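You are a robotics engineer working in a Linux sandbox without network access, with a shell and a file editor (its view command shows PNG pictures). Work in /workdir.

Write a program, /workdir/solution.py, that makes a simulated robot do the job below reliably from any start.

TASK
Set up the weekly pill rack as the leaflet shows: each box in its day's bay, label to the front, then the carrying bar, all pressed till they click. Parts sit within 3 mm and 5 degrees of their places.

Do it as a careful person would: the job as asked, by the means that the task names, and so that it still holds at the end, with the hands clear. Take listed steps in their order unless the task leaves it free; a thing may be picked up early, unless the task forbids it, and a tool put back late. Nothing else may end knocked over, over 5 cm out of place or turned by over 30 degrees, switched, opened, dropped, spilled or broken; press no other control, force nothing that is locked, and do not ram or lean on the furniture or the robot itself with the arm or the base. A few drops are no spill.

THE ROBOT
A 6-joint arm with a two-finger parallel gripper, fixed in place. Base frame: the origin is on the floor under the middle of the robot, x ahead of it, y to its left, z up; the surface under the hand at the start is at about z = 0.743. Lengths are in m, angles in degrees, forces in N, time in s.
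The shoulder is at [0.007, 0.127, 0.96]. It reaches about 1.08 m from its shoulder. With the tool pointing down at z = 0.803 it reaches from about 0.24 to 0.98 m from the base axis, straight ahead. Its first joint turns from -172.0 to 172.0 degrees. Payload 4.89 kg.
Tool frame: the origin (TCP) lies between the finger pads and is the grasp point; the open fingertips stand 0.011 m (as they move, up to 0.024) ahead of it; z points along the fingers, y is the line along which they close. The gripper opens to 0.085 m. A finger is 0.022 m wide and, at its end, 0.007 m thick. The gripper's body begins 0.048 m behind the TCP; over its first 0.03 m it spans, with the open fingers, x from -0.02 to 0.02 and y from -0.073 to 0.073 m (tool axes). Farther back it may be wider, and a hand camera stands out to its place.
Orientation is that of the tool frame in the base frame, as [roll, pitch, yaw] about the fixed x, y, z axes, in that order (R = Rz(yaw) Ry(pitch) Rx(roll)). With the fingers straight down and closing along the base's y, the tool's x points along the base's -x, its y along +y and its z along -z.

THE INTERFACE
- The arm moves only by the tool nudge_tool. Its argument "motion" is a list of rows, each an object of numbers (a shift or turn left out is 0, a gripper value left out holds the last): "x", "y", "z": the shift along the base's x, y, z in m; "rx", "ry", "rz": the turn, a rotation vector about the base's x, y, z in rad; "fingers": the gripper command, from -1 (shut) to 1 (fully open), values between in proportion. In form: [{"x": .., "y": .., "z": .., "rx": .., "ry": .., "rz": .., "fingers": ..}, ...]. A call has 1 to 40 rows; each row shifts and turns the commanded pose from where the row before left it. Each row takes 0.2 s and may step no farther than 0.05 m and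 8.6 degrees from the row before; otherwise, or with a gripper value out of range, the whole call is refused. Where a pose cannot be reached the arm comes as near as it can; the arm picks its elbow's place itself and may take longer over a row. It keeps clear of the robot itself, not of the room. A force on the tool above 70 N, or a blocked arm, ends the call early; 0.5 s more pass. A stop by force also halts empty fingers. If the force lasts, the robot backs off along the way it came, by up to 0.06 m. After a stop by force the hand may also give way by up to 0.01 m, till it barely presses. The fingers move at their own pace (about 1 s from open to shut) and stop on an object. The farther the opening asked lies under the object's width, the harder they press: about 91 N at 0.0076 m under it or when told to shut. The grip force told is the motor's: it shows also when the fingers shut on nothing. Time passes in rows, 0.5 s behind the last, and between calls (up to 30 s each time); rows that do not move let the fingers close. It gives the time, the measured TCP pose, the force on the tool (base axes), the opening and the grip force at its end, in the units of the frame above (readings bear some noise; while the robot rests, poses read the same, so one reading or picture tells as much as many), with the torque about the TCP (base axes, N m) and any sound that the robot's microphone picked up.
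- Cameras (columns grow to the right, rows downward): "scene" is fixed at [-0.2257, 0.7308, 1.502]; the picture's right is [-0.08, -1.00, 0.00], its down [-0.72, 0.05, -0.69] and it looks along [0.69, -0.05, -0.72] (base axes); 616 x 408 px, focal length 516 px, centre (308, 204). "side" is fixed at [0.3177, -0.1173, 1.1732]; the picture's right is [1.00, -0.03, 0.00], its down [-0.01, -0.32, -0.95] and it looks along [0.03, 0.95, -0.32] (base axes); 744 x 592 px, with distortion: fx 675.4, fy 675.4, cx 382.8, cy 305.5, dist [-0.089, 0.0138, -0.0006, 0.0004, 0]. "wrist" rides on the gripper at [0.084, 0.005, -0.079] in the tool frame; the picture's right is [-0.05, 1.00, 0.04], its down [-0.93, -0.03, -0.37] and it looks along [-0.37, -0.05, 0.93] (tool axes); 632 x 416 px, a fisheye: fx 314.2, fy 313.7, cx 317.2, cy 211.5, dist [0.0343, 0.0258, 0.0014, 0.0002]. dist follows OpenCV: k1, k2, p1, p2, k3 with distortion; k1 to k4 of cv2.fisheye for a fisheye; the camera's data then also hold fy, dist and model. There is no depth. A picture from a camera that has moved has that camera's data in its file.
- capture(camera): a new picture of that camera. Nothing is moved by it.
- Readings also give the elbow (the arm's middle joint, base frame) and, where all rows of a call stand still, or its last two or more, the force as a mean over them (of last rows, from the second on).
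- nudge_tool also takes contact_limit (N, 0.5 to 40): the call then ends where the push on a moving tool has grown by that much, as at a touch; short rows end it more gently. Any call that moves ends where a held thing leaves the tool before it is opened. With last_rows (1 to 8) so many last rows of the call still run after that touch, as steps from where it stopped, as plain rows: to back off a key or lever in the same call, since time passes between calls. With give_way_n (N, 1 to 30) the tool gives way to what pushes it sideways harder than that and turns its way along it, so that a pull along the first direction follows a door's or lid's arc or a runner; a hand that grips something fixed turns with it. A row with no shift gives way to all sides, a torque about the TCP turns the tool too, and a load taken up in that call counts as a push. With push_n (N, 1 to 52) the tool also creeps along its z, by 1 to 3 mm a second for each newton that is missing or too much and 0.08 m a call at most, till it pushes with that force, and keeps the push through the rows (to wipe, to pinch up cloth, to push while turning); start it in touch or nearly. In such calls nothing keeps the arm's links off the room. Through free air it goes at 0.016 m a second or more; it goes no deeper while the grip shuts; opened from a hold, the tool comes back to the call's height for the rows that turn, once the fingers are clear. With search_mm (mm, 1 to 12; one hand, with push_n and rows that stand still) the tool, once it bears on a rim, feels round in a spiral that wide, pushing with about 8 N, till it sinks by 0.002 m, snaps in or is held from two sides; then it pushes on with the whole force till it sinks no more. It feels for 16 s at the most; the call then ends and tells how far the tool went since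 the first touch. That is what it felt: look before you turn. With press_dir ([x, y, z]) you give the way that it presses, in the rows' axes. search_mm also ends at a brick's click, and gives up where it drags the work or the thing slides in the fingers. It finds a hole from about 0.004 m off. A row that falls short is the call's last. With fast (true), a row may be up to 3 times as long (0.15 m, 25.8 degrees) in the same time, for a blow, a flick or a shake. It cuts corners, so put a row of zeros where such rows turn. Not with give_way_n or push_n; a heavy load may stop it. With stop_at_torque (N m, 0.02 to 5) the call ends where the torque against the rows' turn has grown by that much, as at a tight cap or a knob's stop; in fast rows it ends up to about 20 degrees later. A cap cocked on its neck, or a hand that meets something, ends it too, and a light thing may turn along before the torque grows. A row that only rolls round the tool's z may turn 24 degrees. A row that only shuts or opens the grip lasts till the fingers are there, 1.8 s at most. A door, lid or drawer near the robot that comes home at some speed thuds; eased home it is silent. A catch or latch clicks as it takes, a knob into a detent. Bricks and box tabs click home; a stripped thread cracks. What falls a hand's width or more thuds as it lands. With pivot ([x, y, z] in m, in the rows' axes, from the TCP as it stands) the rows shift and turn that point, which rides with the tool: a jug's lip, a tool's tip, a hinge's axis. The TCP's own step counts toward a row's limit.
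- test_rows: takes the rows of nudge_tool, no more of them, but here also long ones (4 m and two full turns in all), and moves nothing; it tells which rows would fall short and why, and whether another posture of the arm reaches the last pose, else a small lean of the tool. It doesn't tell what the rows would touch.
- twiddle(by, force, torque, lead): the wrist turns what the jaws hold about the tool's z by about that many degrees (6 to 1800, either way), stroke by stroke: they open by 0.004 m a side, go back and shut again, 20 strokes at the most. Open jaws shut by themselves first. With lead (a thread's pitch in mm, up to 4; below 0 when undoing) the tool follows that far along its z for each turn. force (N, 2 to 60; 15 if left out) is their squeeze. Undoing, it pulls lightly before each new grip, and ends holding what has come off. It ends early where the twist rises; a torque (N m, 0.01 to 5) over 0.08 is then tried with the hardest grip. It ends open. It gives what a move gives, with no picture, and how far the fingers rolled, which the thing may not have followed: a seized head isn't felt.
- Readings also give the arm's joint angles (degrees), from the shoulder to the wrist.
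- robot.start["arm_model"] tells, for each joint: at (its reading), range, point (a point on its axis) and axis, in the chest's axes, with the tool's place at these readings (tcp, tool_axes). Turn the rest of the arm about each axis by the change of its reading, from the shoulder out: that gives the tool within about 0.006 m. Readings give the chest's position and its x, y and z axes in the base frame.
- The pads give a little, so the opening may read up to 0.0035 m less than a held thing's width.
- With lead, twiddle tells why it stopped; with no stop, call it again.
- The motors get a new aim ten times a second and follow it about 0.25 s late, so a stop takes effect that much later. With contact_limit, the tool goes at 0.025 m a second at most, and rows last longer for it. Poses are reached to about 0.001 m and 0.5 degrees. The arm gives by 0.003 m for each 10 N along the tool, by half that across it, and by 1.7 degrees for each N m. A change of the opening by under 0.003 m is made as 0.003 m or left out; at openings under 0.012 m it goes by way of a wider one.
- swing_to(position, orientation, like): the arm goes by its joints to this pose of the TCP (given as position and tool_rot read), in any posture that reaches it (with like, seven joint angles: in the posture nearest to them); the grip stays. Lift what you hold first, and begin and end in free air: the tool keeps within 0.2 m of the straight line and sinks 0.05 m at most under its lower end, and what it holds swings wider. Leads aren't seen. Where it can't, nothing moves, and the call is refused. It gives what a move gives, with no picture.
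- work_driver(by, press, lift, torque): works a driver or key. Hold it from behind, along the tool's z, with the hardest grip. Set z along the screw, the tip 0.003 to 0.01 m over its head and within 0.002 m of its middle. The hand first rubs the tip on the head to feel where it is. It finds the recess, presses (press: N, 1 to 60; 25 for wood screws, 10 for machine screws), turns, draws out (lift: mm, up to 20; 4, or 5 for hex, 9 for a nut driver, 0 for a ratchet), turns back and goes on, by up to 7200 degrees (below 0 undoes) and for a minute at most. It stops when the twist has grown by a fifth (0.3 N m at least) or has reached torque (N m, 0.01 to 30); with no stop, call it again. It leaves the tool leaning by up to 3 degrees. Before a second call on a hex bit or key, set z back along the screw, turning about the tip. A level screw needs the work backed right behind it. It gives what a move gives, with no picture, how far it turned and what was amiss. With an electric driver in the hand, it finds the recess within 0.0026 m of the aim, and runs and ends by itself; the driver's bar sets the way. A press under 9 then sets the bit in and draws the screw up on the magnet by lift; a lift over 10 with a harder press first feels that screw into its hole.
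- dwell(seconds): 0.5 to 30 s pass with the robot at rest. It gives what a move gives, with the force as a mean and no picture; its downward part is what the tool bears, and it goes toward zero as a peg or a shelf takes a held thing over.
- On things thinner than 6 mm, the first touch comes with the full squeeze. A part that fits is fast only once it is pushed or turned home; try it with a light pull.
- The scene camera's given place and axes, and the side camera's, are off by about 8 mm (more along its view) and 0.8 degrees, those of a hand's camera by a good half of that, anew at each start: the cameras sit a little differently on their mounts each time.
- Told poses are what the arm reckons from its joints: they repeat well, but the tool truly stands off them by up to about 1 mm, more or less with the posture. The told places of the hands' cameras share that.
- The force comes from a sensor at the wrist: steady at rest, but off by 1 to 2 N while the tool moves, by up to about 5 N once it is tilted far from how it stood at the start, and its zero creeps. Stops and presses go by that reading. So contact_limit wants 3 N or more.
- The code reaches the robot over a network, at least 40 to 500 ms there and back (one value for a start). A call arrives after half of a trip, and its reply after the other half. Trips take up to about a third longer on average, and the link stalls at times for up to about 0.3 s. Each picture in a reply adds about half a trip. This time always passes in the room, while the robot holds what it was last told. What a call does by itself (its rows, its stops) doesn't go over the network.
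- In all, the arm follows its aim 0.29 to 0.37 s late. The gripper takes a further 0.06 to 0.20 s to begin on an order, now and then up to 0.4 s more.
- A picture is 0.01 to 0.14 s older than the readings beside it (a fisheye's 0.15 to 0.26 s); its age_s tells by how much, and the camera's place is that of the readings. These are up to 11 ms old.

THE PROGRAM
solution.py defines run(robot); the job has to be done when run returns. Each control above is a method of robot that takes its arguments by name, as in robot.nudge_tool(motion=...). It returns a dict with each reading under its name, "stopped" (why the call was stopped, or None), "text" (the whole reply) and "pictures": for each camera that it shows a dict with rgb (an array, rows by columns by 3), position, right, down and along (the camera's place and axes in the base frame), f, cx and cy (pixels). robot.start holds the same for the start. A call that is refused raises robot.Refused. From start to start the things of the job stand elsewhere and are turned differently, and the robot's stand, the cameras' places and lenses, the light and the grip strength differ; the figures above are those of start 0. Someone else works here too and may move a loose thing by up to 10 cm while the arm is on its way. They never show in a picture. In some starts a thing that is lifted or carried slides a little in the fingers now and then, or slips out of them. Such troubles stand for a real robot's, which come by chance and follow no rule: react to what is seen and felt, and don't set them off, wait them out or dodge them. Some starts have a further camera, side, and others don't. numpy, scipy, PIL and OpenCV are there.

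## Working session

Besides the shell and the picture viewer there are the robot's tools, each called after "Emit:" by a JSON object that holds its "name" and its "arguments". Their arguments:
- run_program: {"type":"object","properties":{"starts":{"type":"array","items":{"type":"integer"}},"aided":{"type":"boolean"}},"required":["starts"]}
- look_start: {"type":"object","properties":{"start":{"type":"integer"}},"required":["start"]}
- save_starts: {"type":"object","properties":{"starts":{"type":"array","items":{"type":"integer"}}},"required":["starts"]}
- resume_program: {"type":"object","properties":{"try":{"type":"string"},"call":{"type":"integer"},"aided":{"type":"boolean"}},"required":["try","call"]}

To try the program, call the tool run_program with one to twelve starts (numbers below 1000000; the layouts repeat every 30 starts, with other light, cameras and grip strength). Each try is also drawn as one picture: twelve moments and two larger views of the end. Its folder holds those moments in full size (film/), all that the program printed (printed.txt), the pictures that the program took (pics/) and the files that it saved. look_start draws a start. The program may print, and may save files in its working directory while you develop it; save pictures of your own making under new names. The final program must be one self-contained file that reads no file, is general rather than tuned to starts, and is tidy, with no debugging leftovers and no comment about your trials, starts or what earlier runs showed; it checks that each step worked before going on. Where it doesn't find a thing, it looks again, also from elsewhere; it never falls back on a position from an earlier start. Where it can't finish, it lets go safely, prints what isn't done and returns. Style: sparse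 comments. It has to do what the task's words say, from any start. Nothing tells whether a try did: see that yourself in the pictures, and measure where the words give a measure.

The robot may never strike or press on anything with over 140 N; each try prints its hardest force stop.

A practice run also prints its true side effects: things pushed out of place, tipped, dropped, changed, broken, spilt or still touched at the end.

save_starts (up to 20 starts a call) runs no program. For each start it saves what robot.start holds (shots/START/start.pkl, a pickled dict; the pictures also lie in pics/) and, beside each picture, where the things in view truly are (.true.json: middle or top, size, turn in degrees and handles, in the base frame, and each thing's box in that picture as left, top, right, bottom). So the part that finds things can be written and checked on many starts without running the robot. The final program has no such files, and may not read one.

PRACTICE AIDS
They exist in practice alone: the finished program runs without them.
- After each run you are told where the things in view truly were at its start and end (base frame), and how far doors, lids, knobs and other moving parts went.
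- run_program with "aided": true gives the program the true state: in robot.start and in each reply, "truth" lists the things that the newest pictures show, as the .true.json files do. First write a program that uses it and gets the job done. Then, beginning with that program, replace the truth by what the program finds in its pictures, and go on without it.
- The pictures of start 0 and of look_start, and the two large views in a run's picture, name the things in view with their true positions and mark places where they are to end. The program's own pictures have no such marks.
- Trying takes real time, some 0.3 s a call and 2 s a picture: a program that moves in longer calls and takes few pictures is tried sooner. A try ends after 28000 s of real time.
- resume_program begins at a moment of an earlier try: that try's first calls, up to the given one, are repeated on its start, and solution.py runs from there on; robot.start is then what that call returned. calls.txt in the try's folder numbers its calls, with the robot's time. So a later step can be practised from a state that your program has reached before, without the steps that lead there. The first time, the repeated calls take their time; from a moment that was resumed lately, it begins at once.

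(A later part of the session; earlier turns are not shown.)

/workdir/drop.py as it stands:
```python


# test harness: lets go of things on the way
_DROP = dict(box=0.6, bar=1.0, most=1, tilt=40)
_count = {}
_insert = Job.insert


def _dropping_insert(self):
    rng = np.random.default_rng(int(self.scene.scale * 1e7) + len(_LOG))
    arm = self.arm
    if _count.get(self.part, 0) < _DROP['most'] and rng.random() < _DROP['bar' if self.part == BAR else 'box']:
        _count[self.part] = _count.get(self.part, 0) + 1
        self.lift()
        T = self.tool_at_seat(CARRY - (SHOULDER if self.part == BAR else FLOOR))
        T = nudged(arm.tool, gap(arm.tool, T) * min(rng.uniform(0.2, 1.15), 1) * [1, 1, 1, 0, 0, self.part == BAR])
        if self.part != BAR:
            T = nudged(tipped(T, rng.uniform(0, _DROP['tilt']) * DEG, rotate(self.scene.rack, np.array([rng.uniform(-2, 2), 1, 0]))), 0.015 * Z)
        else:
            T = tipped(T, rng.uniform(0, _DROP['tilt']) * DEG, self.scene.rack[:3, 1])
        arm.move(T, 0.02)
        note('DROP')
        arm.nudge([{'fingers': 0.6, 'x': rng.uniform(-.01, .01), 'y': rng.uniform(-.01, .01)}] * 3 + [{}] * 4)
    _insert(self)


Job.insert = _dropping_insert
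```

```bash
cd /workdir && wc -l src/*.py rec.py drop.py && cat src/10_geometry.py src/20_view.py
```

```text
  127 src/10_geometry.py
  261 src/20_view.py
   82 src/30_rack.py
   61 src/40_boxes.py
   92 src/45_loose.py
  164 src/60_arm.py
   45 src/65_grips.py
  430 src/70_job.py
   45 rec.py
   27 drop.py
 1334 total
"""Sets up the weekly pill rack: the seven boxes from Monday to Sunday, then the carrying bar."""
from collections import namedtuple
from contextlib import suppress
from copy import copy
from itertools import product

import cv2
import numpy as np
from scipy.ndimage import gaussian_filter1d
from scipy.optimize import least_squares
from scipy.spatial.transform import Rotation

MM = 1e-3
DEG = np.pi / 180
X, Y, Z = np.eye(3)
TABLE_Z = 0.743
DAYS = ('Monday', 'Tuesday', 'Wednesday', 'Thursday', 'Friday', 'Saturday', 'Sunday')
NAMES = [f'{day} box' for day in DAYS] + ['carrying bar']
BAR = 7
ATTEMPTS = 12
CARRY = 0.065  # height of a carried part over the board

# Colours of the parts: hue, its tolerance and the least saturation.
HUES = np.array([3, 28, 50, 116, -142, -81, -16, -150]) * DEG
HUE_WIDTHS = np.array([11, 13, 15, 30, 18, 25, 16, 22]) * DEG
SATURATIONS = (0.5, 0.54, 0.54, 0.25, 0.45, 0.25, 0.2, 0.17)

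# Nominal sizes; one measured scale applies to all of them.
# Rack frame: on the board midway between the posts, x towards Sunday, y away from the day strip.
PITCH = 35 * MM
FLOOR, RIM, SHOULDER, PIN_TOP = 7.5 * MM, 18.5 * MM, 41.8 * MM, 52.5 * MM
POST_X = 135.6 * MM
# Box frame: at its middle, z out of the lid, the label at the -y end.
BOX = np.array([13.8, 24.1, 15.5]) * MM
LABEL = np.array([-12.75, 12.75, -22.65, -9.8]) * MM
# Bar frame: under its middle, x along it.
BEAM = np.array([[-147.3, -8.45, 0], [147.3, 8.45, 10.6]]) * MM
HANDLE = np.array([[-41.7, -5.9, 32.9], [41.7, 5.9, 42.4]]) * MM
BAR_TOP = 43.7 * MM
UPRIGHT = np.array([[32.5, -6, 10], [40.5, 6, 34]]) * MM


# ---------------------------------------------------------------- geometry

def pose(p=(0, 0, 0), yaw=0.0):
    T = turn(Z * yaw)
    T[:3, 3] = p
    return T


def turn(rotvec):
    T = np.eye(4)
    T[:3, :3] = Rotation.from_rotvec(rotvec).as_matrix()
    return T


def nudged(T, d):
    """T shifted by d[:3] and turned about its own origin by d[3:], both in the outer axes."""
    d = np.asarray(d, float)
    out = np.broadcast_to(T, d.shape[:-1] + (4, 4)).copy()
    out[..., :3, 3] += d[..., :3]
    if d.shape[-1] > 3:
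        out[..., :3, :3] = Rotation.from_rotvec(d[..., 3:]).as_matrix() @ out[..., :3, :3]
    return out


def rotate(T, v):
    return v @ np.swapaxes(T[..., :3, :3], -1, -2)


def place(T, points):
    return rotate(T, np.asarray(points, float)) + (T[:3, 3] if T.ndim == 2 else T[:, None, :3, 3])


inv = np.linalg.inv
norm = np.linalg.norm


def unit(v):
    return v / norm(v)


def wrap(angle):
    return (angle + np.pi) % (2 * np.pi) - np.pi


def bearing(v):
    return np.arctan2(v[1], v[0])


def gap(A, B):
    """Shift and turn from A to B, in the outer axes."""
    return np.r_[B[:3, 3] - A[:3, 3], Rotation.from_matrix(B[:3, :3] @ A[:3, :3].T).as_rotvec()]


def hand(p, heading, lean=0.0):
    """Tool pose with the fingers down and the camera behind them; a lean points them ahead."""
    return pose(p, heading) @ turn(Y * (np.pi - lean))


def block(T, lo, hi):
    """An upright block in the frame T, as its own pose and half sizes."""
    lo, hi = np.asarray(lo, float), np.asarray(hi, float)
    return T @ pose((lo + hi) / 2), np.abs(hi - lo) / 2


def hidden(eye, points, blocks):
    out = np.zeros(len(points), bool)
    for T, half in blocks:
        back = inv(T)
        start = place(back, eye)
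        way = place(back, points) - start + 1e-12
        a, b = (-half - start) / way, (half - start) / way
        near, far = np.minimum(a, b).max(1), np.maximum(a, b).min(1)
        out |= (near < far) & (near < 1) & (far > 0)
    return out


def clearance(points, blocks):
    gaps = [norm(np.maximum(np.abs(place(inv(T), points)) - half, 0), axis=1).min() for T, half in blocks]
    return min(gaps, default=1.0)


def grid(*axes):
    return np.stack(np.meshgrid(*axes, indexing='ij'), -1).reshape(-1, len(axes))


# ---------------------------------------------------------------- pictures

class View:
    """A picture with its camera; mount corrects the told camera pose, in the camera's axes."""

    def __init__(self, picture, mount=np.zeros(6), tool=None, opening=0.0, balance=1.0):
        self.rgb = (picture['rgb'] * balance).astype(np.float32)
        u, _, vt = np.linalg.svd(np.array([picture[k] for k in ('right', 'down', 'along')], float).T)
        self.told = pose(picture['position'])
        self.told[:3, :3] = u @ vt
        self.focal = np.array([picture['f'], picture.get('fy', picture['f'])])
        self.centre = np.array([picture['cx'], picture['cy']])
        self.dist = np.array(picture.get('dist', np.zeros(4)), float)
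        self.fisheye = picture.get('model') == 'fisheye'
        self.size = np.array(self.rgb.shape[1::-1])
        self.tool = tool
        self.fingers = [] if tool is None else finger_blocks(tool, opening)
        self.remount(mount)

    def remount(self, mount):
        self.camera = self.told @ nudged(np.eye(4), mount)
        self.eye = self.camera[:3, 3]

    def within(self, T):
        """The same view, placed in the frame T."""
        view, back = copy(self), inv(T)
        view.told, view.fingers = back @ self.camera, [(back @ F, half) for F, half in self.fingers]
        view.remount(np.zeros(6))
        return view

    def project(self, points):
        q = (points - self.eye) @ self.camera[:3, :3]
        r = np.hypot(q[..., 0], q[..., 1]) + 1e-12
        k = self.dist
        if self.fisheye:
            t = np.arctan2(r, q[..., 2])
            s = t * t
            t = t * (1 + s * (k[0] + s * (k[1] + s * (k[2] + s * k[3]))))
        else:
            t = np.minimum(r / np.maximum(q[..., 2], 1e-6), 1.2)
            t = t * (1 + k[0] * t ** 2 + k[1] * t ** 4)
        return q[..., :2] * (t / r)[..., None] * self.focal + self.centre

    def sees(self, points, blocks=()):
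        uv = self.project(points)
        inside = ((uv > 6) & (uv < self.size - 7)).all(1)
        return inside & ~hidden(self.eye, points, [*blocks, *self.fingers])

    def sample(self, image, points):
        return pick(image, self.project(points))


def pick(image, uv):
    flat = uv.reshape(-1, 2).astype(np.float32)
    rows = np.pad(flat, ((0, -len(flat) % 1024), (0, 0))).reshape(-1, 1024, 2)
    values = cv2.remap(image, rows, None, cv2.INTER_LINEAR)
    return values.reshape(-1, *image.shape[2:])[:len(flat)].reshape(uv.shape[:-1] + image.shape[2:])


def finger_blocks(tool, opening):
    y = opening / 2
    shapes = (([-.013, y - .001, -.035], [.013, y + .014, .025]), ([-.022, y - .012, -.1], [.022, y + .04, -.017]))
    return [block(tool, np.multiply(lo, [1, s, 1]), np.multiply(hi, [1, s, 1])) for lo, hi in shapes for s in (-1, 1)]


def saturation(rgb):
    return 1 - (rgb.min(-1) + 4) / (rgb.max(-1) + 4)


def disc(size):
    return cv2.getStructuringElement(cv2.MORPH_ELLIPSE, (size, size))


def ground(T, half_x, half_y, step):
    """A regular grid of points in the xy plane of T."""
    xs, ys = np.arange(-half_x, half_x, step), np.arange(-half_y, half_y, step)
    return place(T, grid(xs, ys, [0.0])).reshape(len(xs), len(ys), 3)


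def patches(mask, points, step, areas):
    """Middle, direction, length, width and fill of each patch of a mask over a ground grid."""
    count, labels, stats, _ = cv2.connectedComponentsWithStats(mask.astype(np.uint8), connectivity=4)
    for i in range(1, count):
        area = stats[i, cv2.CC_STAT_AREA] * step ** 2
        if areas[0] < area < areas[1]:
            inside = points[labels == i]
            (x, y), (a, b), angle = cv2.minAreaRect(inside[:, :2].astype(np.float32))
            yaw = (angle + 90 * (b > a)) * DEG
            yield np.array([x, y, inside[0, 2]]), yaw, max(a, b), min(a, b), area / ((a + step) * (b + step))


# ---------------------------------------------------------------- edge models

# Per point: place, direction, the way out of its face, the normal of the face beyond, kind.
Edges = namedtuple('Edges', 'points along out beyond kind')
ANY, DARKER, OUTLINE = range(3)


def edge(a, b, out, kind, step, beyond=(0, 0, 0), trim=3 * MM):
    a, b = np.asarray(a, float), np.asarray(b, float)
    length = norm(b - a)
    count = max(2, int((length - 2 * trim) / step) + 1)
    along = (b - a) / length
    return [(a + along * s, along, out, beyond, kind) for s in np.linspace(trim, length - trim, count)]


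def frame_edges(x0, x1, y0, y1, z, kind, step, sign=1):
    return (edge([x0, y0, z], [x1, y0, z], -sign * Y, kind, step) + edge([x0, y1, z], [x1, y1, z], sign * Y, kind, step)
            + edge([x0, y0, z], [x0, y1, z], -sign * X, kind, step) + edge([x1, y0, z], [x1, y1, z], sign * X, kind, step))


def gather(rows):
    return Edges(*(np.array(column) for column in zip(*rows)))


def rack_edges(filled=()):
    rows = frame_edges(-124.9 * MM, 124.9 * MM, -29.7 * MM, 29.7 * MM, RIM, DARKER, 7 * MM)
    for day in range(7):
        x = (day - 3) * PITCH
        if day in filled:
            rows = [r for r in rows if abs(r[0][0] - x) > PITCH / 2]
            rows += frame_edges(*(LABEL + [x, x, 0, 0]), FLOOR + 2 * BOX[2], DARKER, 4 * MM)
        else:
            rows += frame_edges(x - 14.95 * MM, x + 14.95 * MM, -25.25 * MM, 25.25 * MM, RIM, DARKER, 7 * MM, -1)
    if filled:
        rows += edge([-.1217, -.0492, FLOOR], [.1217, -.0492, FLOOR], -Y, DARKER, 7 * MM)
        rows += [r for r in frame_edges(-.15, .15, -.0313, .0305, FLOOR, DARKER, 4 * MM) if abs(r[0][0]) > 0.13]
    return gather(rows)


def rack_blocks(T, scale):
    shapes = [([-.151, -.031, 0], [.151, .031, FLOOR - .0004]), ([-.122, -.049, 0], [.122, -.031, FLOOR - .0004]),
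              ([-.1245, -.0293, 0], [.1245, .0293, RIM - .0004])]
    for x in (-POST_X, POST_X):
        shapes += [([x - .008, -.008, 0], [x + .008, .008, SHOULDER]), ([x - .005, -.005, 0], [x + .005, .005, PIN_TOP])]
    return [block(T, np.multiply(lo, scale), np.multiply(hi, scale)) for lo, hi in shapes]


def block_edges(lo, hi, kind, step, top_kind):
    rows = []
    for axis, a, b in product(range(3), (0, 1), (0, 1)):
        i, j = (axis + 1) % 3, (axis + 2) % 3
        ends = np.array([lo, hi], float)
        ends[:, i], ends[:, j] = ends[a, i], ends[b, j]
        out, beyond = np.eye(3)[i] * (2 * a - 1), np.eye(3)[j] * (2 * b - 1)
        rows += edge(*ends, out, top_kind if (out + beyond)[2] > 0 else kind, step, beyond)
    return rows


def box_blocks(T, scale):
    return [(T, (BOX - np.array([0.2, 0.2, 0.7]) * MM) * scale)]


def bar_edges():
    rows = block_edges(*BEAM, OUTLINE, 4 * MM, ANY) + block_edges(*HANDLE, OUTLINE, 3 * MM, OUTLINE)
    for x, a in product((-POST_X, POST_X), np.arange(16) * np.pi / 8):
        radial = np.array([np.cos(a), np.sin(a), 0])
        rows.append((np.array([x, 0, BEAM[1, 2]]) + 4.7 * MM * radial, np.cross(Z, radial), -radial, np.zeros(3), DARKER))
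    return gather(rows)


def bar_blocks(T, scale):
    shapes = (BEAM, HANDLE, UPRIGHT, UPRIGHT - (UPRIGHT[:, 0].sum(), 0, 0))
    return [block(T, (lo + 0.2 * MM) * scale, (hi - 0.2 * MM) * scale) for lo, hi in shapes]


RACK_EDGES = rack_edges()
BAR_EDGES = bar_edges()
BOX_OUTLINE = block_edges(0.5 * MM * Z - BOX, BOX - 0.5 * MM * Z, OUTLINE, 3 * MM, OUTLINE)
LABEL_OUTLINE = frame_edges(*LABEL, BOX[2], DARKER, 1.5 * MM)
BLANK_EDGES = gather(BOX_OUTLINE)
LABEL_EDGES = gather(LABEL_OUTLINE)
BOX_EDGES = gather(BOX_OUTLINE + LABEL_OUTLINE)


# ---------------------------------------------------------------- fitting

Match = namedtuple('Match', 'view points pixels normals tried')
Fit = namedtuple('Fit', 'pose support count')


def match(view, edges, T, scale, blocks, reach):
    """Finds the picture's edge within reach (pixels) of each visible point of the model."""
    points = place(T, edges.points * scale)
    out, beyond = rotate(T, edges.out), rotate(T, edges.beyond)
    sight = view.eye - points
    outline = (sight * out).sum(1) * (sight * beyond).sum(1) <= 0
    keep = view.sees(points, blocks) & (outline | (edges.kind == ANY))
    if not keep.any():
        return Match(view, np.zeros((0, 3)), np.zeros((0, 2)), np.zeros((0, 2)), 0)
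    points, kind = points[keep], edges.kind[keep, None]
    uv = view.project(points)
    along = view.project(points + 1e-4 * rotate(T, edges.along[keep])) - uv
    along /= norm(along, axis=1, keepdims=True) + 1e-12
    normal = along[:, ::-1] * [-1, 1]
    normal *= np.sign(((view.project(points + 1e-4 * (out + beyond)[keep]) - uv) * normal).sum(1, keepdims=True))

    steps = np.arange(-reach - 2, reach + 2.01, 0.5)
    spots = uv[:, None, None] + steps[:, None, None] * normal[:, None, None] + np.arange(-2, 3)[:, None] * along[:, None, None]
    profile = pick(view.rgb, spots).mean(2)
    slope = 2 * gaussian_filter1d(profile, 1.4, axis=1, order=1)
    strength = norm(slope, axis=2)
    fitting = (kind != DARKER) | (slope.sum(2) < 0)
    peak = (strength >= np.roll(strength, 1, 1)) & (strength > np.roll(strength, -1, 1)) & (strength > 4)
    merit = (peak & fitting & (np.abs(steps) <= reach)) * strength * np.exp(-0.5 * (steps / reach) ** 2)
    found = merit.max(1) > 0
    best = merit.argmax(1)[found]
    a, b, c = (strength[found, best + i] for i in (-1, 0, 1))
    offset = steps[best] + 0.25 * (a - c) / np.minimum(a - 2 * b + c, -1e-6)
    return Match(view, edges.points[keep][found], uv[found] + offset[:, None] * normal[found], normal[found], len(points))


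def misfit(matches, T, scale):
    return np.concatenate([((m.view.project(place(T, m.points * scale)) - m.pixels) * m.normals).sum(1) for m in matches])


def solve(errors, start, spread):
    """Least squares that shrugs off stray errors (pixels), with a prior of that spread about zero."""
    def terms(u):
        e = errors(u * spread) / 0.5
        return np.r_[np.sign(e) * np.sqrt(np.log1p(e * e)), u]
    return least_squares(terms, start / spread, method='lm', max_nfev=200).x * spread


def rate(matches, T, scale):
    good = int((np.abs(misfit(matches, T, scale)) < 1.0).sum())
    return Fit(T, good / max(sum(m.tried for m in matches), 1), good)


def refine(views, edges, body, T, scale, spread, blocks=(), reaches=(5, 3, 2)):
    """Moves T, by about spread at most, till the model's edges lie on those of the pictures."""
    d = np.zeros(6)
    for reach in reaches:
        now = nudged(T, d)
        matches = [match(v, edges, now, scale, [*blocks, *body(now, scale)], reach) for v in views]
        d = solve(lambda step: misfit(matches, nudged(T, step), scale), d, spread)
    return rate(matches, nudged(T, d), scale)


def support(views, edges, T, scale, blocks):
    return rate([match(v, edges, T, scale, blocks, 2) for v in views], T, scale)


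def leeway(xy, z, tilt, yaw):
    """Spread of a pose in the base axes, from mm and degrees."""
    return np.maximum([xy * MM, xy * MM, z * MM, tilt * DEG, tilt * DEG, yaw * DEG], 1e-7)


def search(score, seeds, spread, count=3000, rounds=4):
    """Random search for the best pose, narrowing around the best ones so far."""
    rng = np.random.default_rng(0)
    best = np.array(seeds)
    for _ in range(rounds):
        tries = nudged(best[np.arange(count) % len(best)], rng.uniform(-1, 1, (count, 6)) * spread)
        tries = np.concatenate([best, tries])
        scores = np.concatenate([score(part) for part in np.array_split(tries, len(tries) // 500 + 1)])
        order = np.argsort(-scores)[:12]
        best, spread, count = tries[order], spread * 0.35, min(count, 500)
    return best[0], scores[order[0]]
```

```bash
cd /workdir && cat src/30_rack.py src/40_boxes.py src/45_loose.py
```

```text
# ---------------------------------------------------------------- finding the rack

def rack_guesses(views):
    """Poses of pale patches of the rack's size within reach, the likeliest first."""
    step = 3 * MM
    points = ground(pose([0, 0, TABLE_Z + RIM]), 1.15, 1.15, step)
    found = []
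    for view, tint in product(views, (0, 1.5)):
        rgb = view.sample(cv2.GaussianBlur(view.rgb, (0, 0), 0.8), points)
        pale = cv2.morphologyEx(rgb.min(2) - tint * np.ptp(rgb, axis=2), cv2.MORPH_CLOSE, np.ones((3, 3)))
        for level in range(20, 250, 6):
            for p, yaw, length, width, fill in patches(pale > level, points, step, (0.012, 0.036)):
                if 0.27 < length < 0.38 and 0.065 < width < 0.115 and fill > 0.55 and 0.35 < norm(p[:2]) < 0.98:
                    found.append((p, yaw))
    guesses = []
    while found:
        groups = [[f for f in found if norm(f[0] - p) < 0.04] for p, _ in found]
        group = max(groups, key=len)
        p, yaw = group[len(group) // 2]
        guesses.append(pose(p - RIM * Z, yaw + np.pi * (np.sin(bearing(p) - yaw) < 0)))
        found = [f for f in found if norm(f[0] - p) > 0.08]
    return guesses


def spot_rack(view, guess, spread):
    """Fit of the empty rack in one picture, searched for widely around the guess."""
    grey = cv2.GaussianBlur(view.rgb.min(2), (0, 0), 1.0)
    inner, outer = (RACK_EDGES.points + s * 2 * MM * RACK_EDGES.out for s in (-1, 1))

    def contrast(poses):
        return np.clip(view.sample(grey, place(poses, inner)) - view.sample(grey, place(poses, outer)), -20, 20).mean(1)

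    T, _ = search(contrast, [guess], spread, 5000)
    return refine([view], RACK_EDGES, rack_blocks, T, 1.0, leeway(3, 5, 0.7, 1), reaches=(3, 2, 2))


def rack_in(views):
    """Rough pose of the empty rack, with its day strip to the front, or None."""
    fits = [(spot_rack(view, guess @ pose(0.009 * Y), leeway(18, 25, 0, 3)), view)
            for guess, view in product(rack_guesses(views)[:5], views) if view.sees(guess[None, :3, 3]).all()]
    fit, view = max(fits, key=lambda pair: pair[0].count, default=(None, None))
    if fit is None or fit.count < 130:
        return None
    strip = grid(np.linspace(-0.11, 0.11, 40), [-0.041], [FLOOR])
    return max((fit.pose, fit.pose @ pose(yaw=np.pi)), key=lambda T: view.sample(view.rgb, place(T, strip)).mean())


def top_picture(view, T, half_x, half_y):
    return cv2.GaussianBlur(view.sample(view.rgb, ground(T, half_x, half_y, 2 * MM)), (0, 0), 1.0)


def find_again(view, portrait, region, radius):
    """The pose in the region at which the view looks most like an earlier top picture."""
    found = []
    for yaw in np.arange(-90, 91, 2) * DEG:
        T = region @ pose(yaw=yaw)
        likeness = cv2.matchTemplate(top_picture(view, T, radius, radius), portrait, cv2.TM_CCOEFF_NORMED)
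        corner = np.unravel_index(likeness.argmax(), likeness.shape)
        found.append((likeness.max(), T @ pose([*((2 * np.array(corner) + portrait.shape[:2]) * MM - radius), 0])))
    return max(found, key=lambda pair: pair[0])[1]


def calibrate(views, seen):
    """Rack pose, scale and camera mount that agree with all views; seen is the rack's pose in each."""
    matches = [match(v, RACK_EDGES, T, 1.0, rack_blocks(T, 1.0), 2) for v, T in zip(views, seen)]
    start = pose(seen[-1][:3, 3], bearing(seen[-1][:3, 0]))
    spread = np.r_[leeway(30, 30, 0, 3), np.array([5, 5, 9]) * MM, [0.6 * DEG] * 3, 0.05]

    def errors(x):
        for v in views:
            v.remount(x[6:12])
        return misfit(matches, nudged(start, x[:6]), 1 + x[12])

    x = least_squares(lambda u: np.r_[errors(u * spread), u], np.zeros(13)).x * spread
    for _ in range(2):
        x = solve(errors, x, spread)
        errors(x)
        T, scale = nudged(start, x[:6]), 1 + x[12]
        matches = [match(v, RACK_EDGES, T, scale, rack_blocks(T, scale), 2) for v in views]
    return rate(matches, T, scale), scale, x[6:12]


# ---------------------------------------------------------------- finding the boxes

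LABEL_MIDDLE = np.array([0, LABEL[2:].mean(), BOX[2]])
LABEL_SPOTS = LABEL_MIDDLE + grid(np.linspace(-11, 11, 8), np.linspace(-5, 5, 4), [0]) * MM
LID_SPOTS = BOX[2] * Z + grid(np.linspace(-11.5, 11.5, 5), np.linspace(-7.5, 21.5, 6), [0]) * MM
AROUND_LID = np.array([p + 2.5 * MM * out for p, _, out, _, _ in
                       frame_edges(-BOX[0], BOX[0], -BOX[1], BOX[1], BOX[2], ANY, 5 * MM)])


def hue(rgb):
    r, g, b = np.moveaxis(rgb, -1, 0)
    return np.arctan2(np.sqrt(3) * (g - b), 2 * r - g - b)


def lid_colour(view, T, scale):
    return np.median(view.sample(view.rgb, place(T, LID_SPOTS * scale)), 0)


def labels(view, region, half_x, half_y):
    """Places in the plane of the region that show dark print on a pale ground."""
    points = ground(region, half_x, half_y, MM)
    rgb = view.sample(view.rgb, points)
    paper = cv2.morphologyEx(rgb, cv2.MORPH_CLOSE, disc(9))
    ink = (1 - (rgb.mean(2) + 20) / (paper.mean(2) + 20)) * (np.ptp(rgb, axis=2) < 0.3 * paper.min(2)) * (paper.min(2) > 70)
    ink = cv2.GaussianBlur(ink, (0, 0), 4.5)
    coloured = cv2.dilate(cv2.erode(saturation(cv2.blur(rgb, (3, 3))), np.ones((11, 11))), np.ones((37, 37))) > 0.1
    return points[coloured & (ink > 0.025) & (ink == cv2.dilate(ink, np.ones((11, 11))))]


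def upright_boxes(view, region, half_x, half_y, scale, blocks):
    """Fits of the boxes that stand on the region, found by their labels."""
    angle, sat = hue(view.rgb), saturation(view.rgb)
    tint = np.minimum(sat / 0.1, 2)
    looks = np.dstack([tint * np.cos(angle), tint * np.sin(angle), 1.2 * sat, 0.7 * np.log(view.rgb.max(2) + 10)]).astype(np.float32)

    def likeness(poses):
        poses = poses @ pose(-LABEL_MIDDLE * scale)
        lid, label, around = (view.sample(looks, place(poses, s * scale)) for s in (LID_SPOTS, LABEL_SPOTS, AROUND_LID))
        unlike = [np.minimum(norm(c - lid.mean(1, keepdims=True), axis=2), 1).mean(1) for c in (lid, label, around)]
        return unlike[1] + unlike[2] - 2 * unlike[0] + np.minimum(2 * lid[..., 2].mean(1), 0.5) - label[..., 2].mean(1)

    fits = []
    for p in labels(view, region @ pose(2 * BOX[2] * scale * Z), half_x, half_y):
        T, score = search(likeness, [pose(p)], leeway(6, 0, 0, 180), 2500, 3)
        T = T @ pose(-LABEL_MIDDLE * scale)
        if score > 1.3 and saturation(lid_colour(view, T, scale)) > 0.1:
            fit = refine([view], BOX_EDGES, box_blocks, T, scale, leeway(3, 0.3, 0, 5), blocks, (3, 2, 2))
            label = support([view], LABEL_EDGES, fit.pose, scale, blocks)
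            if fit.support > 0.6 and fit.count > 55 and label.count > 11:
                fits.append(fit)
    fits.sort(key=lambda fit: -fit.count)
    return [f for i, f in enumerate(fits) if all(norm(gap(f.pose, g.pose)[:3]) > 0.02 for g in fits[:i])]


def lettering(view, T, scale, half_x, half_y):
    """The print around the origin of T, at two pixels to the nominal millimetre."""
    spots = grid(np.arange(-half_x, half_x, 0.5), np.arange(-half_y, half_y, 0.5), [0]) * MM * scale
    grey = view.sample(view.rgb.max(2), place(T, spots)).reshape(int(4 * half_x), -1)
    return cv2.GaussianBlur(grey, (0, 0), 1.0) - cv2.GaussianBlur(grey, (0, 0), 5.0)


# ---------------------------------------------------------------- finding things by their colour

def colour_mask(view, angle, width, least):
    """How far each pixel has that hue, with at least that saturation."""
    rgb = cv2.GaussianBlur(view.rgb, (0, 0), 0.8)
    near = np.clip(2.5 - 2 * np.abs(wrap(hue(rgb) - angle)) / width, 0, 1)
    return (near * np.clip(5 * saturation(rgb) / least - 4.5, 0, 1) * (rgb.max(2) > 18)).astype(np.float32)


def blobs(view, mask, region, radius):
    """Merits and places of the patches of a box's size in a mask."""
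    points = ground(region, radius, radius, 2 * MM)
    flat = view.sample(mask, points)
    merit = cv2.GaussianBlur(flat, (0, 0), 5) - cv2.GaussianBlur(flat, (0, 0), 16)
    peaks = (merit > 0.2) & (merit == cv2.dilate(merit, np.ones((21, 21))))
    return list(zip(merit[peaks], points[peaks]))


def outline_score(views, masks, edges, scale, blur=1.5):
    """A score of poses: the model should fill its mask and no more."""
    masks = [cv2.GaussianBlur(m, (0, 0), blur) for m in masks]
    points, out, beyond = (a[edges.kind != DARKER][::3] for a in (edges.points, edges.out, edges.beyond))
    inner, outer = (points * scale + s * blur * MM * (out + beyond) for s in (-1, 1))

    def score(poses):
        total = 0
        for view, mask in zip(views, masks):
            spots = place(poses, inner)
            sight = view.eye - spots
            outline = (sight * rotate(poses, out)).sum(2) * (sight * rotate(poses, beyond)).sum(2) < 0
            contrast = view.sample(mask, spots) - view.sample(mask, place(poses, outer))
            total = total + (contrast * outline).sum(1) / (outline.sum(1) + 1e-9)
        return total / len(views)
    return score


def label_evidence(views, masks, T, scale, blocks):
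    """Positive where a label shows at its place on the lid, negative where the box's colour does."""
    spots, total = place(T, LABEL_SPOTS * scale), 0
    for view, mask in zip(views, masks):
        sight = view.eye - spots[0]
        seen = view.sees(spots, blocks) * max(sight @ T[:3, 2] / norm(sight) - 0.15, 0)
        total += (seen * (1 - 2 * view.sample(mask, spots))).mean()
    return total


def distinct(poses, count):
    """The first few poses in which a box would not look alike."""
    for _ in range(count):
        yield poses[0]
        poses = poses[np.abs((poses * poses[0])[:, :3, :3].sum(1)).min(1) < np.cos(25 * DEG)]


def spot_box(views, masks, near, scale, blocks):
    """Fit of a box that lies anyhow near a point."""
    points = near + grid(*[np.arange(-40, 41, 4) * MM] * 3)
    whole = [cv2.morphologyEx(m, cv2.MORPH_CLOSE, disc(35)) for m in masks]
    votes = np.prod([v.sample(cv2.GaussianBlur(m, (0, 0), 14), points) for v, m in zip(views, whole)], 0)
    middle = points[(votes >= 0.6 * votes.max()) & (norm(points - points[votes.argmax()], axis=1) < 0.03)].mean(0)
    rough, score = (outline_score(views, whole, BLANK_EDGES, scale, blur) for blur in (3, 1.5))
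    flat = [pose(middle, yaw * DEG) @ turn(rest * DEG) for rest in (0 * X, 90 * X, 90 * Y) for yaw in range(0, 180, 10)]
    tilted = nudged(pose(middle), np.c_[np.zeros((1500, 3)), Rotation.random(1500, 0).as_rotvec()])
    fits = []
    for seeds, count, tilt in ((np.array(flat), 4, 0), (tilted, 10, 15)):
        for T in distinct(seeds[np.argsort(-rough(seeds))], count):
            T, _ = search(rough, [T], leeway(6, 6, tilt, 15), 300, 2)
            T, _ = search(score, [T], leeway(2.5, 2.5, tilt / 2, 8), 200, 2)
            fits.append(refine(views, BLANK_EDGES, box_blocks, T, scale, leeway(3, 3, tilt / 2, 8), blocks, (4, 3, 2, 2)))
    best = max(fits, key=lambda fit: fit.support + score(fit.pose[None])[0])
    other = refine(views, BLANK_EDGES, box_blocks, best.pose @ turn(Y * np.pi / 2), scale, leeway(3, 3, 5, 5), blocks, (3, 2, 2))
    ways = [fit._replace(pose=fit.pose @ turn(np.pi * axis)) for fit in (best, other) for axis in (0 * X, X, Y, Z)]
    return max(ways, key=lambda fit: fit.support + label_evidence(views, masks, fit.pose, scale, blocks))


def streaks(view, mask, region):
    """Poses of the patches of the bar's size in a mask."""
    points = ground(region, 0.5, 0.4, 2 * MM)
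    return [pose(p, yaw) for p, yaw, length, width, _ in patches(view.sample(mask, points) > 0.5, points, 2 * MM, (0.0025, 0.02))
            if length > 0.2 and width < 0.13]


def spot_bar(views, masks, near, scale, blocks):
    """Fit of the bar, standing, lying or leaning along the x axis of a pose."""
    score = outline_score([v.within(near) for v in views], masks, BAR_EDGES, scale)
    fits = []
    for roll, tilt in product((0, 90, -90), (0, 1)):
        spread = np.array([0.025, 0.025, 0.035, tilt * 45 * DEG, tilt * 12 * DEG, 6 * DEG])
        T, _ = search(score, [turn(roll * DEG * X)], spread, 4000 + 4000 * tilt, 5)
        fits.append(refine(views, BAR_EDGES, bar_blocks, near @ T, scale, leeway(3, 3, 3 * tilt, 1), blocks))
    return max(fits, key=lambda fit: fit.support + score(inv(near) @ fit.pose[None])[0])
```

```bash
cd /workdir && cat src/60_arm.py src/65_grips.py
```

```text
# ---------------------------------------------------------------- the arm

GIVE = 0.45 * MM  # per newton of push


class Setback(Exception):
    """A step did not work out."""


def fingertip(opening):
    """How far the fingertips stand ahead of the TCP."""
    return np.sqrt(0.057 ** 2 - (opening / 2 - 0.00625) ** 2) - 0.033


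def posture(T):
    """For a tool pose: how much reach the arm has to spare, and the roll of its last joint."""
    wrist = place(T, -0.242 * Z) - [0.06, 0, 0.96]
    angle = bearing(wrist) - np.arcsin(0.134 / max(norm(wrist[:2]), 0.134))
    side = np.array([-np.sin(angle), np.cos(angle), 0])
    link = unit(np.cross(T[:3, 2], side))
    return 0.81 - norm(wrist - 0.1 * link - 0.134 * side), bearing(-link @ T[:3, :3])


def reachable(T):
    spare, roll = posture(T)
    return spare > 0 and abs(roll) < 135 * DEG


def tipped(T, angle, direction):
    """T tipped about its origin, so that the fingers point towards that direction."""
    return nudged(T, np.r_[0, 0, 0, angle * unit(np.cross(direction, Z))])


def way_up(T):
    """The steepest way out along the finger pads."""
    return unit(Z - T[2, 1] * T[:3, 1])


def steps(d, step):
    return int(np.clip(np.ceil(max(norm(d[:3]) / step, norm(d[3:]) / 0.14)), 1, 36))


def row(d):
    return dict(zip(('x', 'y', 'z', 'rx', 'ry', 'rz'), map(float, d)))


class Arm:
    def __init__(self, robot):
        self.robot = robot
        self.mount, self.balance = np.zeros(6), 1.0
        self.area = None
        self.holding = False
        self.clicks = 0
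        self.read(robot.start)
        self.camera = inv(self.tool) @ View(robot.start['pictures']['wrist']).told

    def read(self, reply):
        self.tool = pose(reply['position'])
        self.tool[:3, :3] = Rotation.from_euler('xyz', reply['tool_rot'], degrees=True).as_matrix()
        self.opening, self.squeeze, self.force = reply['gripper_width'], reply['grasp_force'], np.array(reply['force'])
        self.clicks += any(word in str(reply.get('heard')) for word in ('snap', 'click'))

    def nudge(self, rows, **options):
        """Runs the rows and tells whether they ran to their end."""
        reply = self.robot.nudge_tool(motion=rows, **options)
        self.read(reply)
        if self.holding and self.squeeze < 3:
            self.holding = False
            raise Setback('it slipped out of the fingers')
        return not reply['stopped']

    def shift(self, d, step=0.015, **options):
        count = steps(d, step)
        return self.nudge([row(d / count)] * count + [{}] * 2, **options)

    def sweep(self, T, step):
        """Moves straight to T, but draws in where that would overstretch the arm."""
        d = gap(self.tool, T)
        way = [self.tool]
        for point in nudged(self.tool, np.linspace(0, 1, steps(d, step) + 1)[1:, None] * d):
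            way.append(nudged(point, unit(point[:3, 3] * [1, 1, 0]) * min(posture(point)[0] + 0.003, 0)))
        return self.nudge([row(gap(a, b)) for a, b in zip(way, way[1:])] + [{}] * 3)

    def move(self, T, step=0.035):
        """Moves through free air; wide turns pass with the camera on the robot's side."""
        middle = (self.tool[:3, 3] + T[:3, 3]) / 2
        wide = abs(posture(T)[1] - posture(self.tool)[1]) > 120 * DEG
        for goal in [hand(middle, bearing(middle))] * int(wide) + [T]:
            if not self.sweep(goal, step):
                raise Setback('the arm was stopped on its way')
        if norm(gap(self.tool, T)[:3]) > 0.01 or norm(gap(self.tool, T)[3:]) > 3 * DEG:
            raise Setback('the arm cannot reach that far')

    def settle(self, T):
        for _ in range(4):
            d = gap(self.tool, T)
            if norm(d[:2]) < 0.4 * MM and abs(d[2]) < MM and abs(d[5]) < 0.2 * DEG:
                break
            self.shift(d)

    def feel(self, T, limit=4):
        """Moves slowly and tells whether something was touched on the way."""
        return not self.shift(gap(self.tool, T), 0.004, contact_limit=limit)

    def push(self, force):
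        """Pushes down with that force, easing any sideways load."""
        if force <= 52:
            self.nudge([row(self.force * [1, 1, 0] * 0.15 * MM)] + [{}] * 6, push_n=force)
        else:
            self.nudge([row((52 - force) * GIVE * Z)] + [{}] * 6)

    def unload(self):
        """Takes the spring out of the arm after a push."""
        for _ in range(3):
            if self.force[2] > 6:
                self.shift(Z * (self.force[2] - 2) * GIVE, 0.005)

    def rise(self, height):
        for _ in range(3):
            if self.tool[2, 3] < height - 3 * MM:
                self.sweep(nudged(self.tool, Z * (height - self.tool[2, 3])), 0.015)

    def open(self, width):
        self.holding = False
        self.nudge([{'fingers': float(np.clip(width / 0.0425 - 1, -1, 1))}, {}])

    def grasp(self, width):
        self.open(width - 4.5 * MM)
        if self.squeeze < 8 or abs(self.opening - width) > 4 * MM:
            self.open(max(self.opening, width) + 0.008)
            raise Setback('the fingers did not get hold of it')
        self.holding = True

    def look(self):
        picture = self.robot.capture(camera='wrist')['pictures']['wrist']
        return View(picture, self.mount, self.tool, self.opening, self.balance)

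    def look_at(self, target, heading, distance, lean=0.0):
        for more in np.arange(0, 41, 4) * DEG:
            T = tipped(hand(np.zeros(3), heading, lean), more, target)
            T = nudged(T, target - place(T @ self.camera, np.array([0, -0.17, 0.985]) * distance))
            T[2, 3] = max(T[2, 3], target[2] + 0.085)
            if posture(T)[0] > 0.005 and not self.trespass(place(T, self.hull(0.085, 0))):
                break
        while posture(T)[0] < 0.005 or self.trespass(place(T, self.hull(0.085, 0))):
            T[:2, 3] *= 0.99
        self.move(T)
        return self.look()

    def trespass(self, points):
        """How far the points reach beyond the work area, to where the leaflet leans."""
        return 0 if self.area is None else max((place(inv(self.area), points) @ [0, 1, -0.3]).max() - 0.18, 0)

    def hull(self, width, slack):
        """Points on the opened fingers, the gripper, the camera and the wrist, in the tool frame."""
        y, across = (width + slack) / 2, np.linspace(-.011, .011, 5)
        side = np.r_[grid(across, [y - slack / 3, y + .007], np.linspace(-.015, fingertip(width), 8)),
                     grid(0.7 * across, [y + .0135], np.linspace(-.015, fingertip(width) - .004, 7)),
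                     grid(np.linspace(-.02, .02, 5), [y, y + .011, y + .022], [-.028]),
                     grid(np.linspace(-.02, .02, 5), np.linspace(0, y / 2 + .052, 8), [-.048]),
                     grid([-.065, -.04], [0, .04], [-.078, -.12]), grid([-.05, .05], [.05], [-.2, -.31])]
        return np.r_[side, side * [1, -1, 1], self.camera[:3, 3] + grid([-.03, 0, .03], [-.03, 0, .03], [-.03, .01])]


# ---------------------------------------------------------------- grips

# aside: how the tool is turned to set the part down for a new grip; None if it goes straight to its seat.
Grip = namedtuple('Grip', 'tool width slack aside')


def model(part):
    return (BAR_EDGES, bar_blocks) if part == BAR else (BOX_EDGES, box_blocks)


def lowest(blocks):
    return min(T[2, 3] - np.abs(T[2, :3]) @ half for T, half in blocks)


def pinches(part, T, scale):
    """Tool poses that take the part by two faces, each with its width and its cost."""
    if part == BAR:
        T, widths, depths = T @ pose(HANDLE.mean(0) * scale), {1: 12.8, 2: 10.8}, (20, 12, 6, 3)
    else:
        widths, depths = {0: 28.5, 1: 49.3, 2: 31.2}, (2, -0.5, -4, -8, -12)
    for (axis, width), sign, lean, depth in product(widths.items(), (1, -1), range(-50, 41, 5), depths):
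        y, width = sign * T[:3, axis], width * MM * scale
        if abs(y[2]) < 0.72:
            G, x = pose(T[:3, 3]), unit(np.cross(Z, y))
            G[:3, :3] = np.c_[x, y, np.cross(x, y)]
            G = G @ turn(-lean * DEG * Y) @ pose((depth * MM - fingertip(width)) * Z)
            if part == BAR or np.abs(G[:3, 2] @ T[:3, :3]).dot(BOX) + depth * MM > 7 * MM:
                yield G, width, 0.005 * abs(lean) + 0.03 * abs(depth - (20 if part == BAR else -0.5))


def restings(part, held, rack):
    """Turns of the tool in which the held part can be set down, with the cost of how it comes to lie."""
    ahead = bearing(rack[:3, 1])
    headings, leans = ((ahead - np.pi / 2, ahead + np.pi / 2), range(-65, 1, 5)) if part == BAR else ((ahead,), range(-50, 21, 5))
    for heading, lean in product(headings, leans):
        T = tipped(hand(np.zeros(3), heading), lean * DEG, rack[:3, 1])
        if part == BAR:
            T = T @ turn(Y * np.arctan(held[2, 0] / held[0, 0]))
        up = (T @ held)[2, :3]
        face = np.abs(up).argmax()
        tilt = np.arccos(min(abs(up[face]), 1))
        if tilt < 27 * DEG:
            yield T, (2, 2.2, 2 - 2 * np.sign(up[2]))[face] + 2 * tilt + 0.003 * abs(lean)
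```

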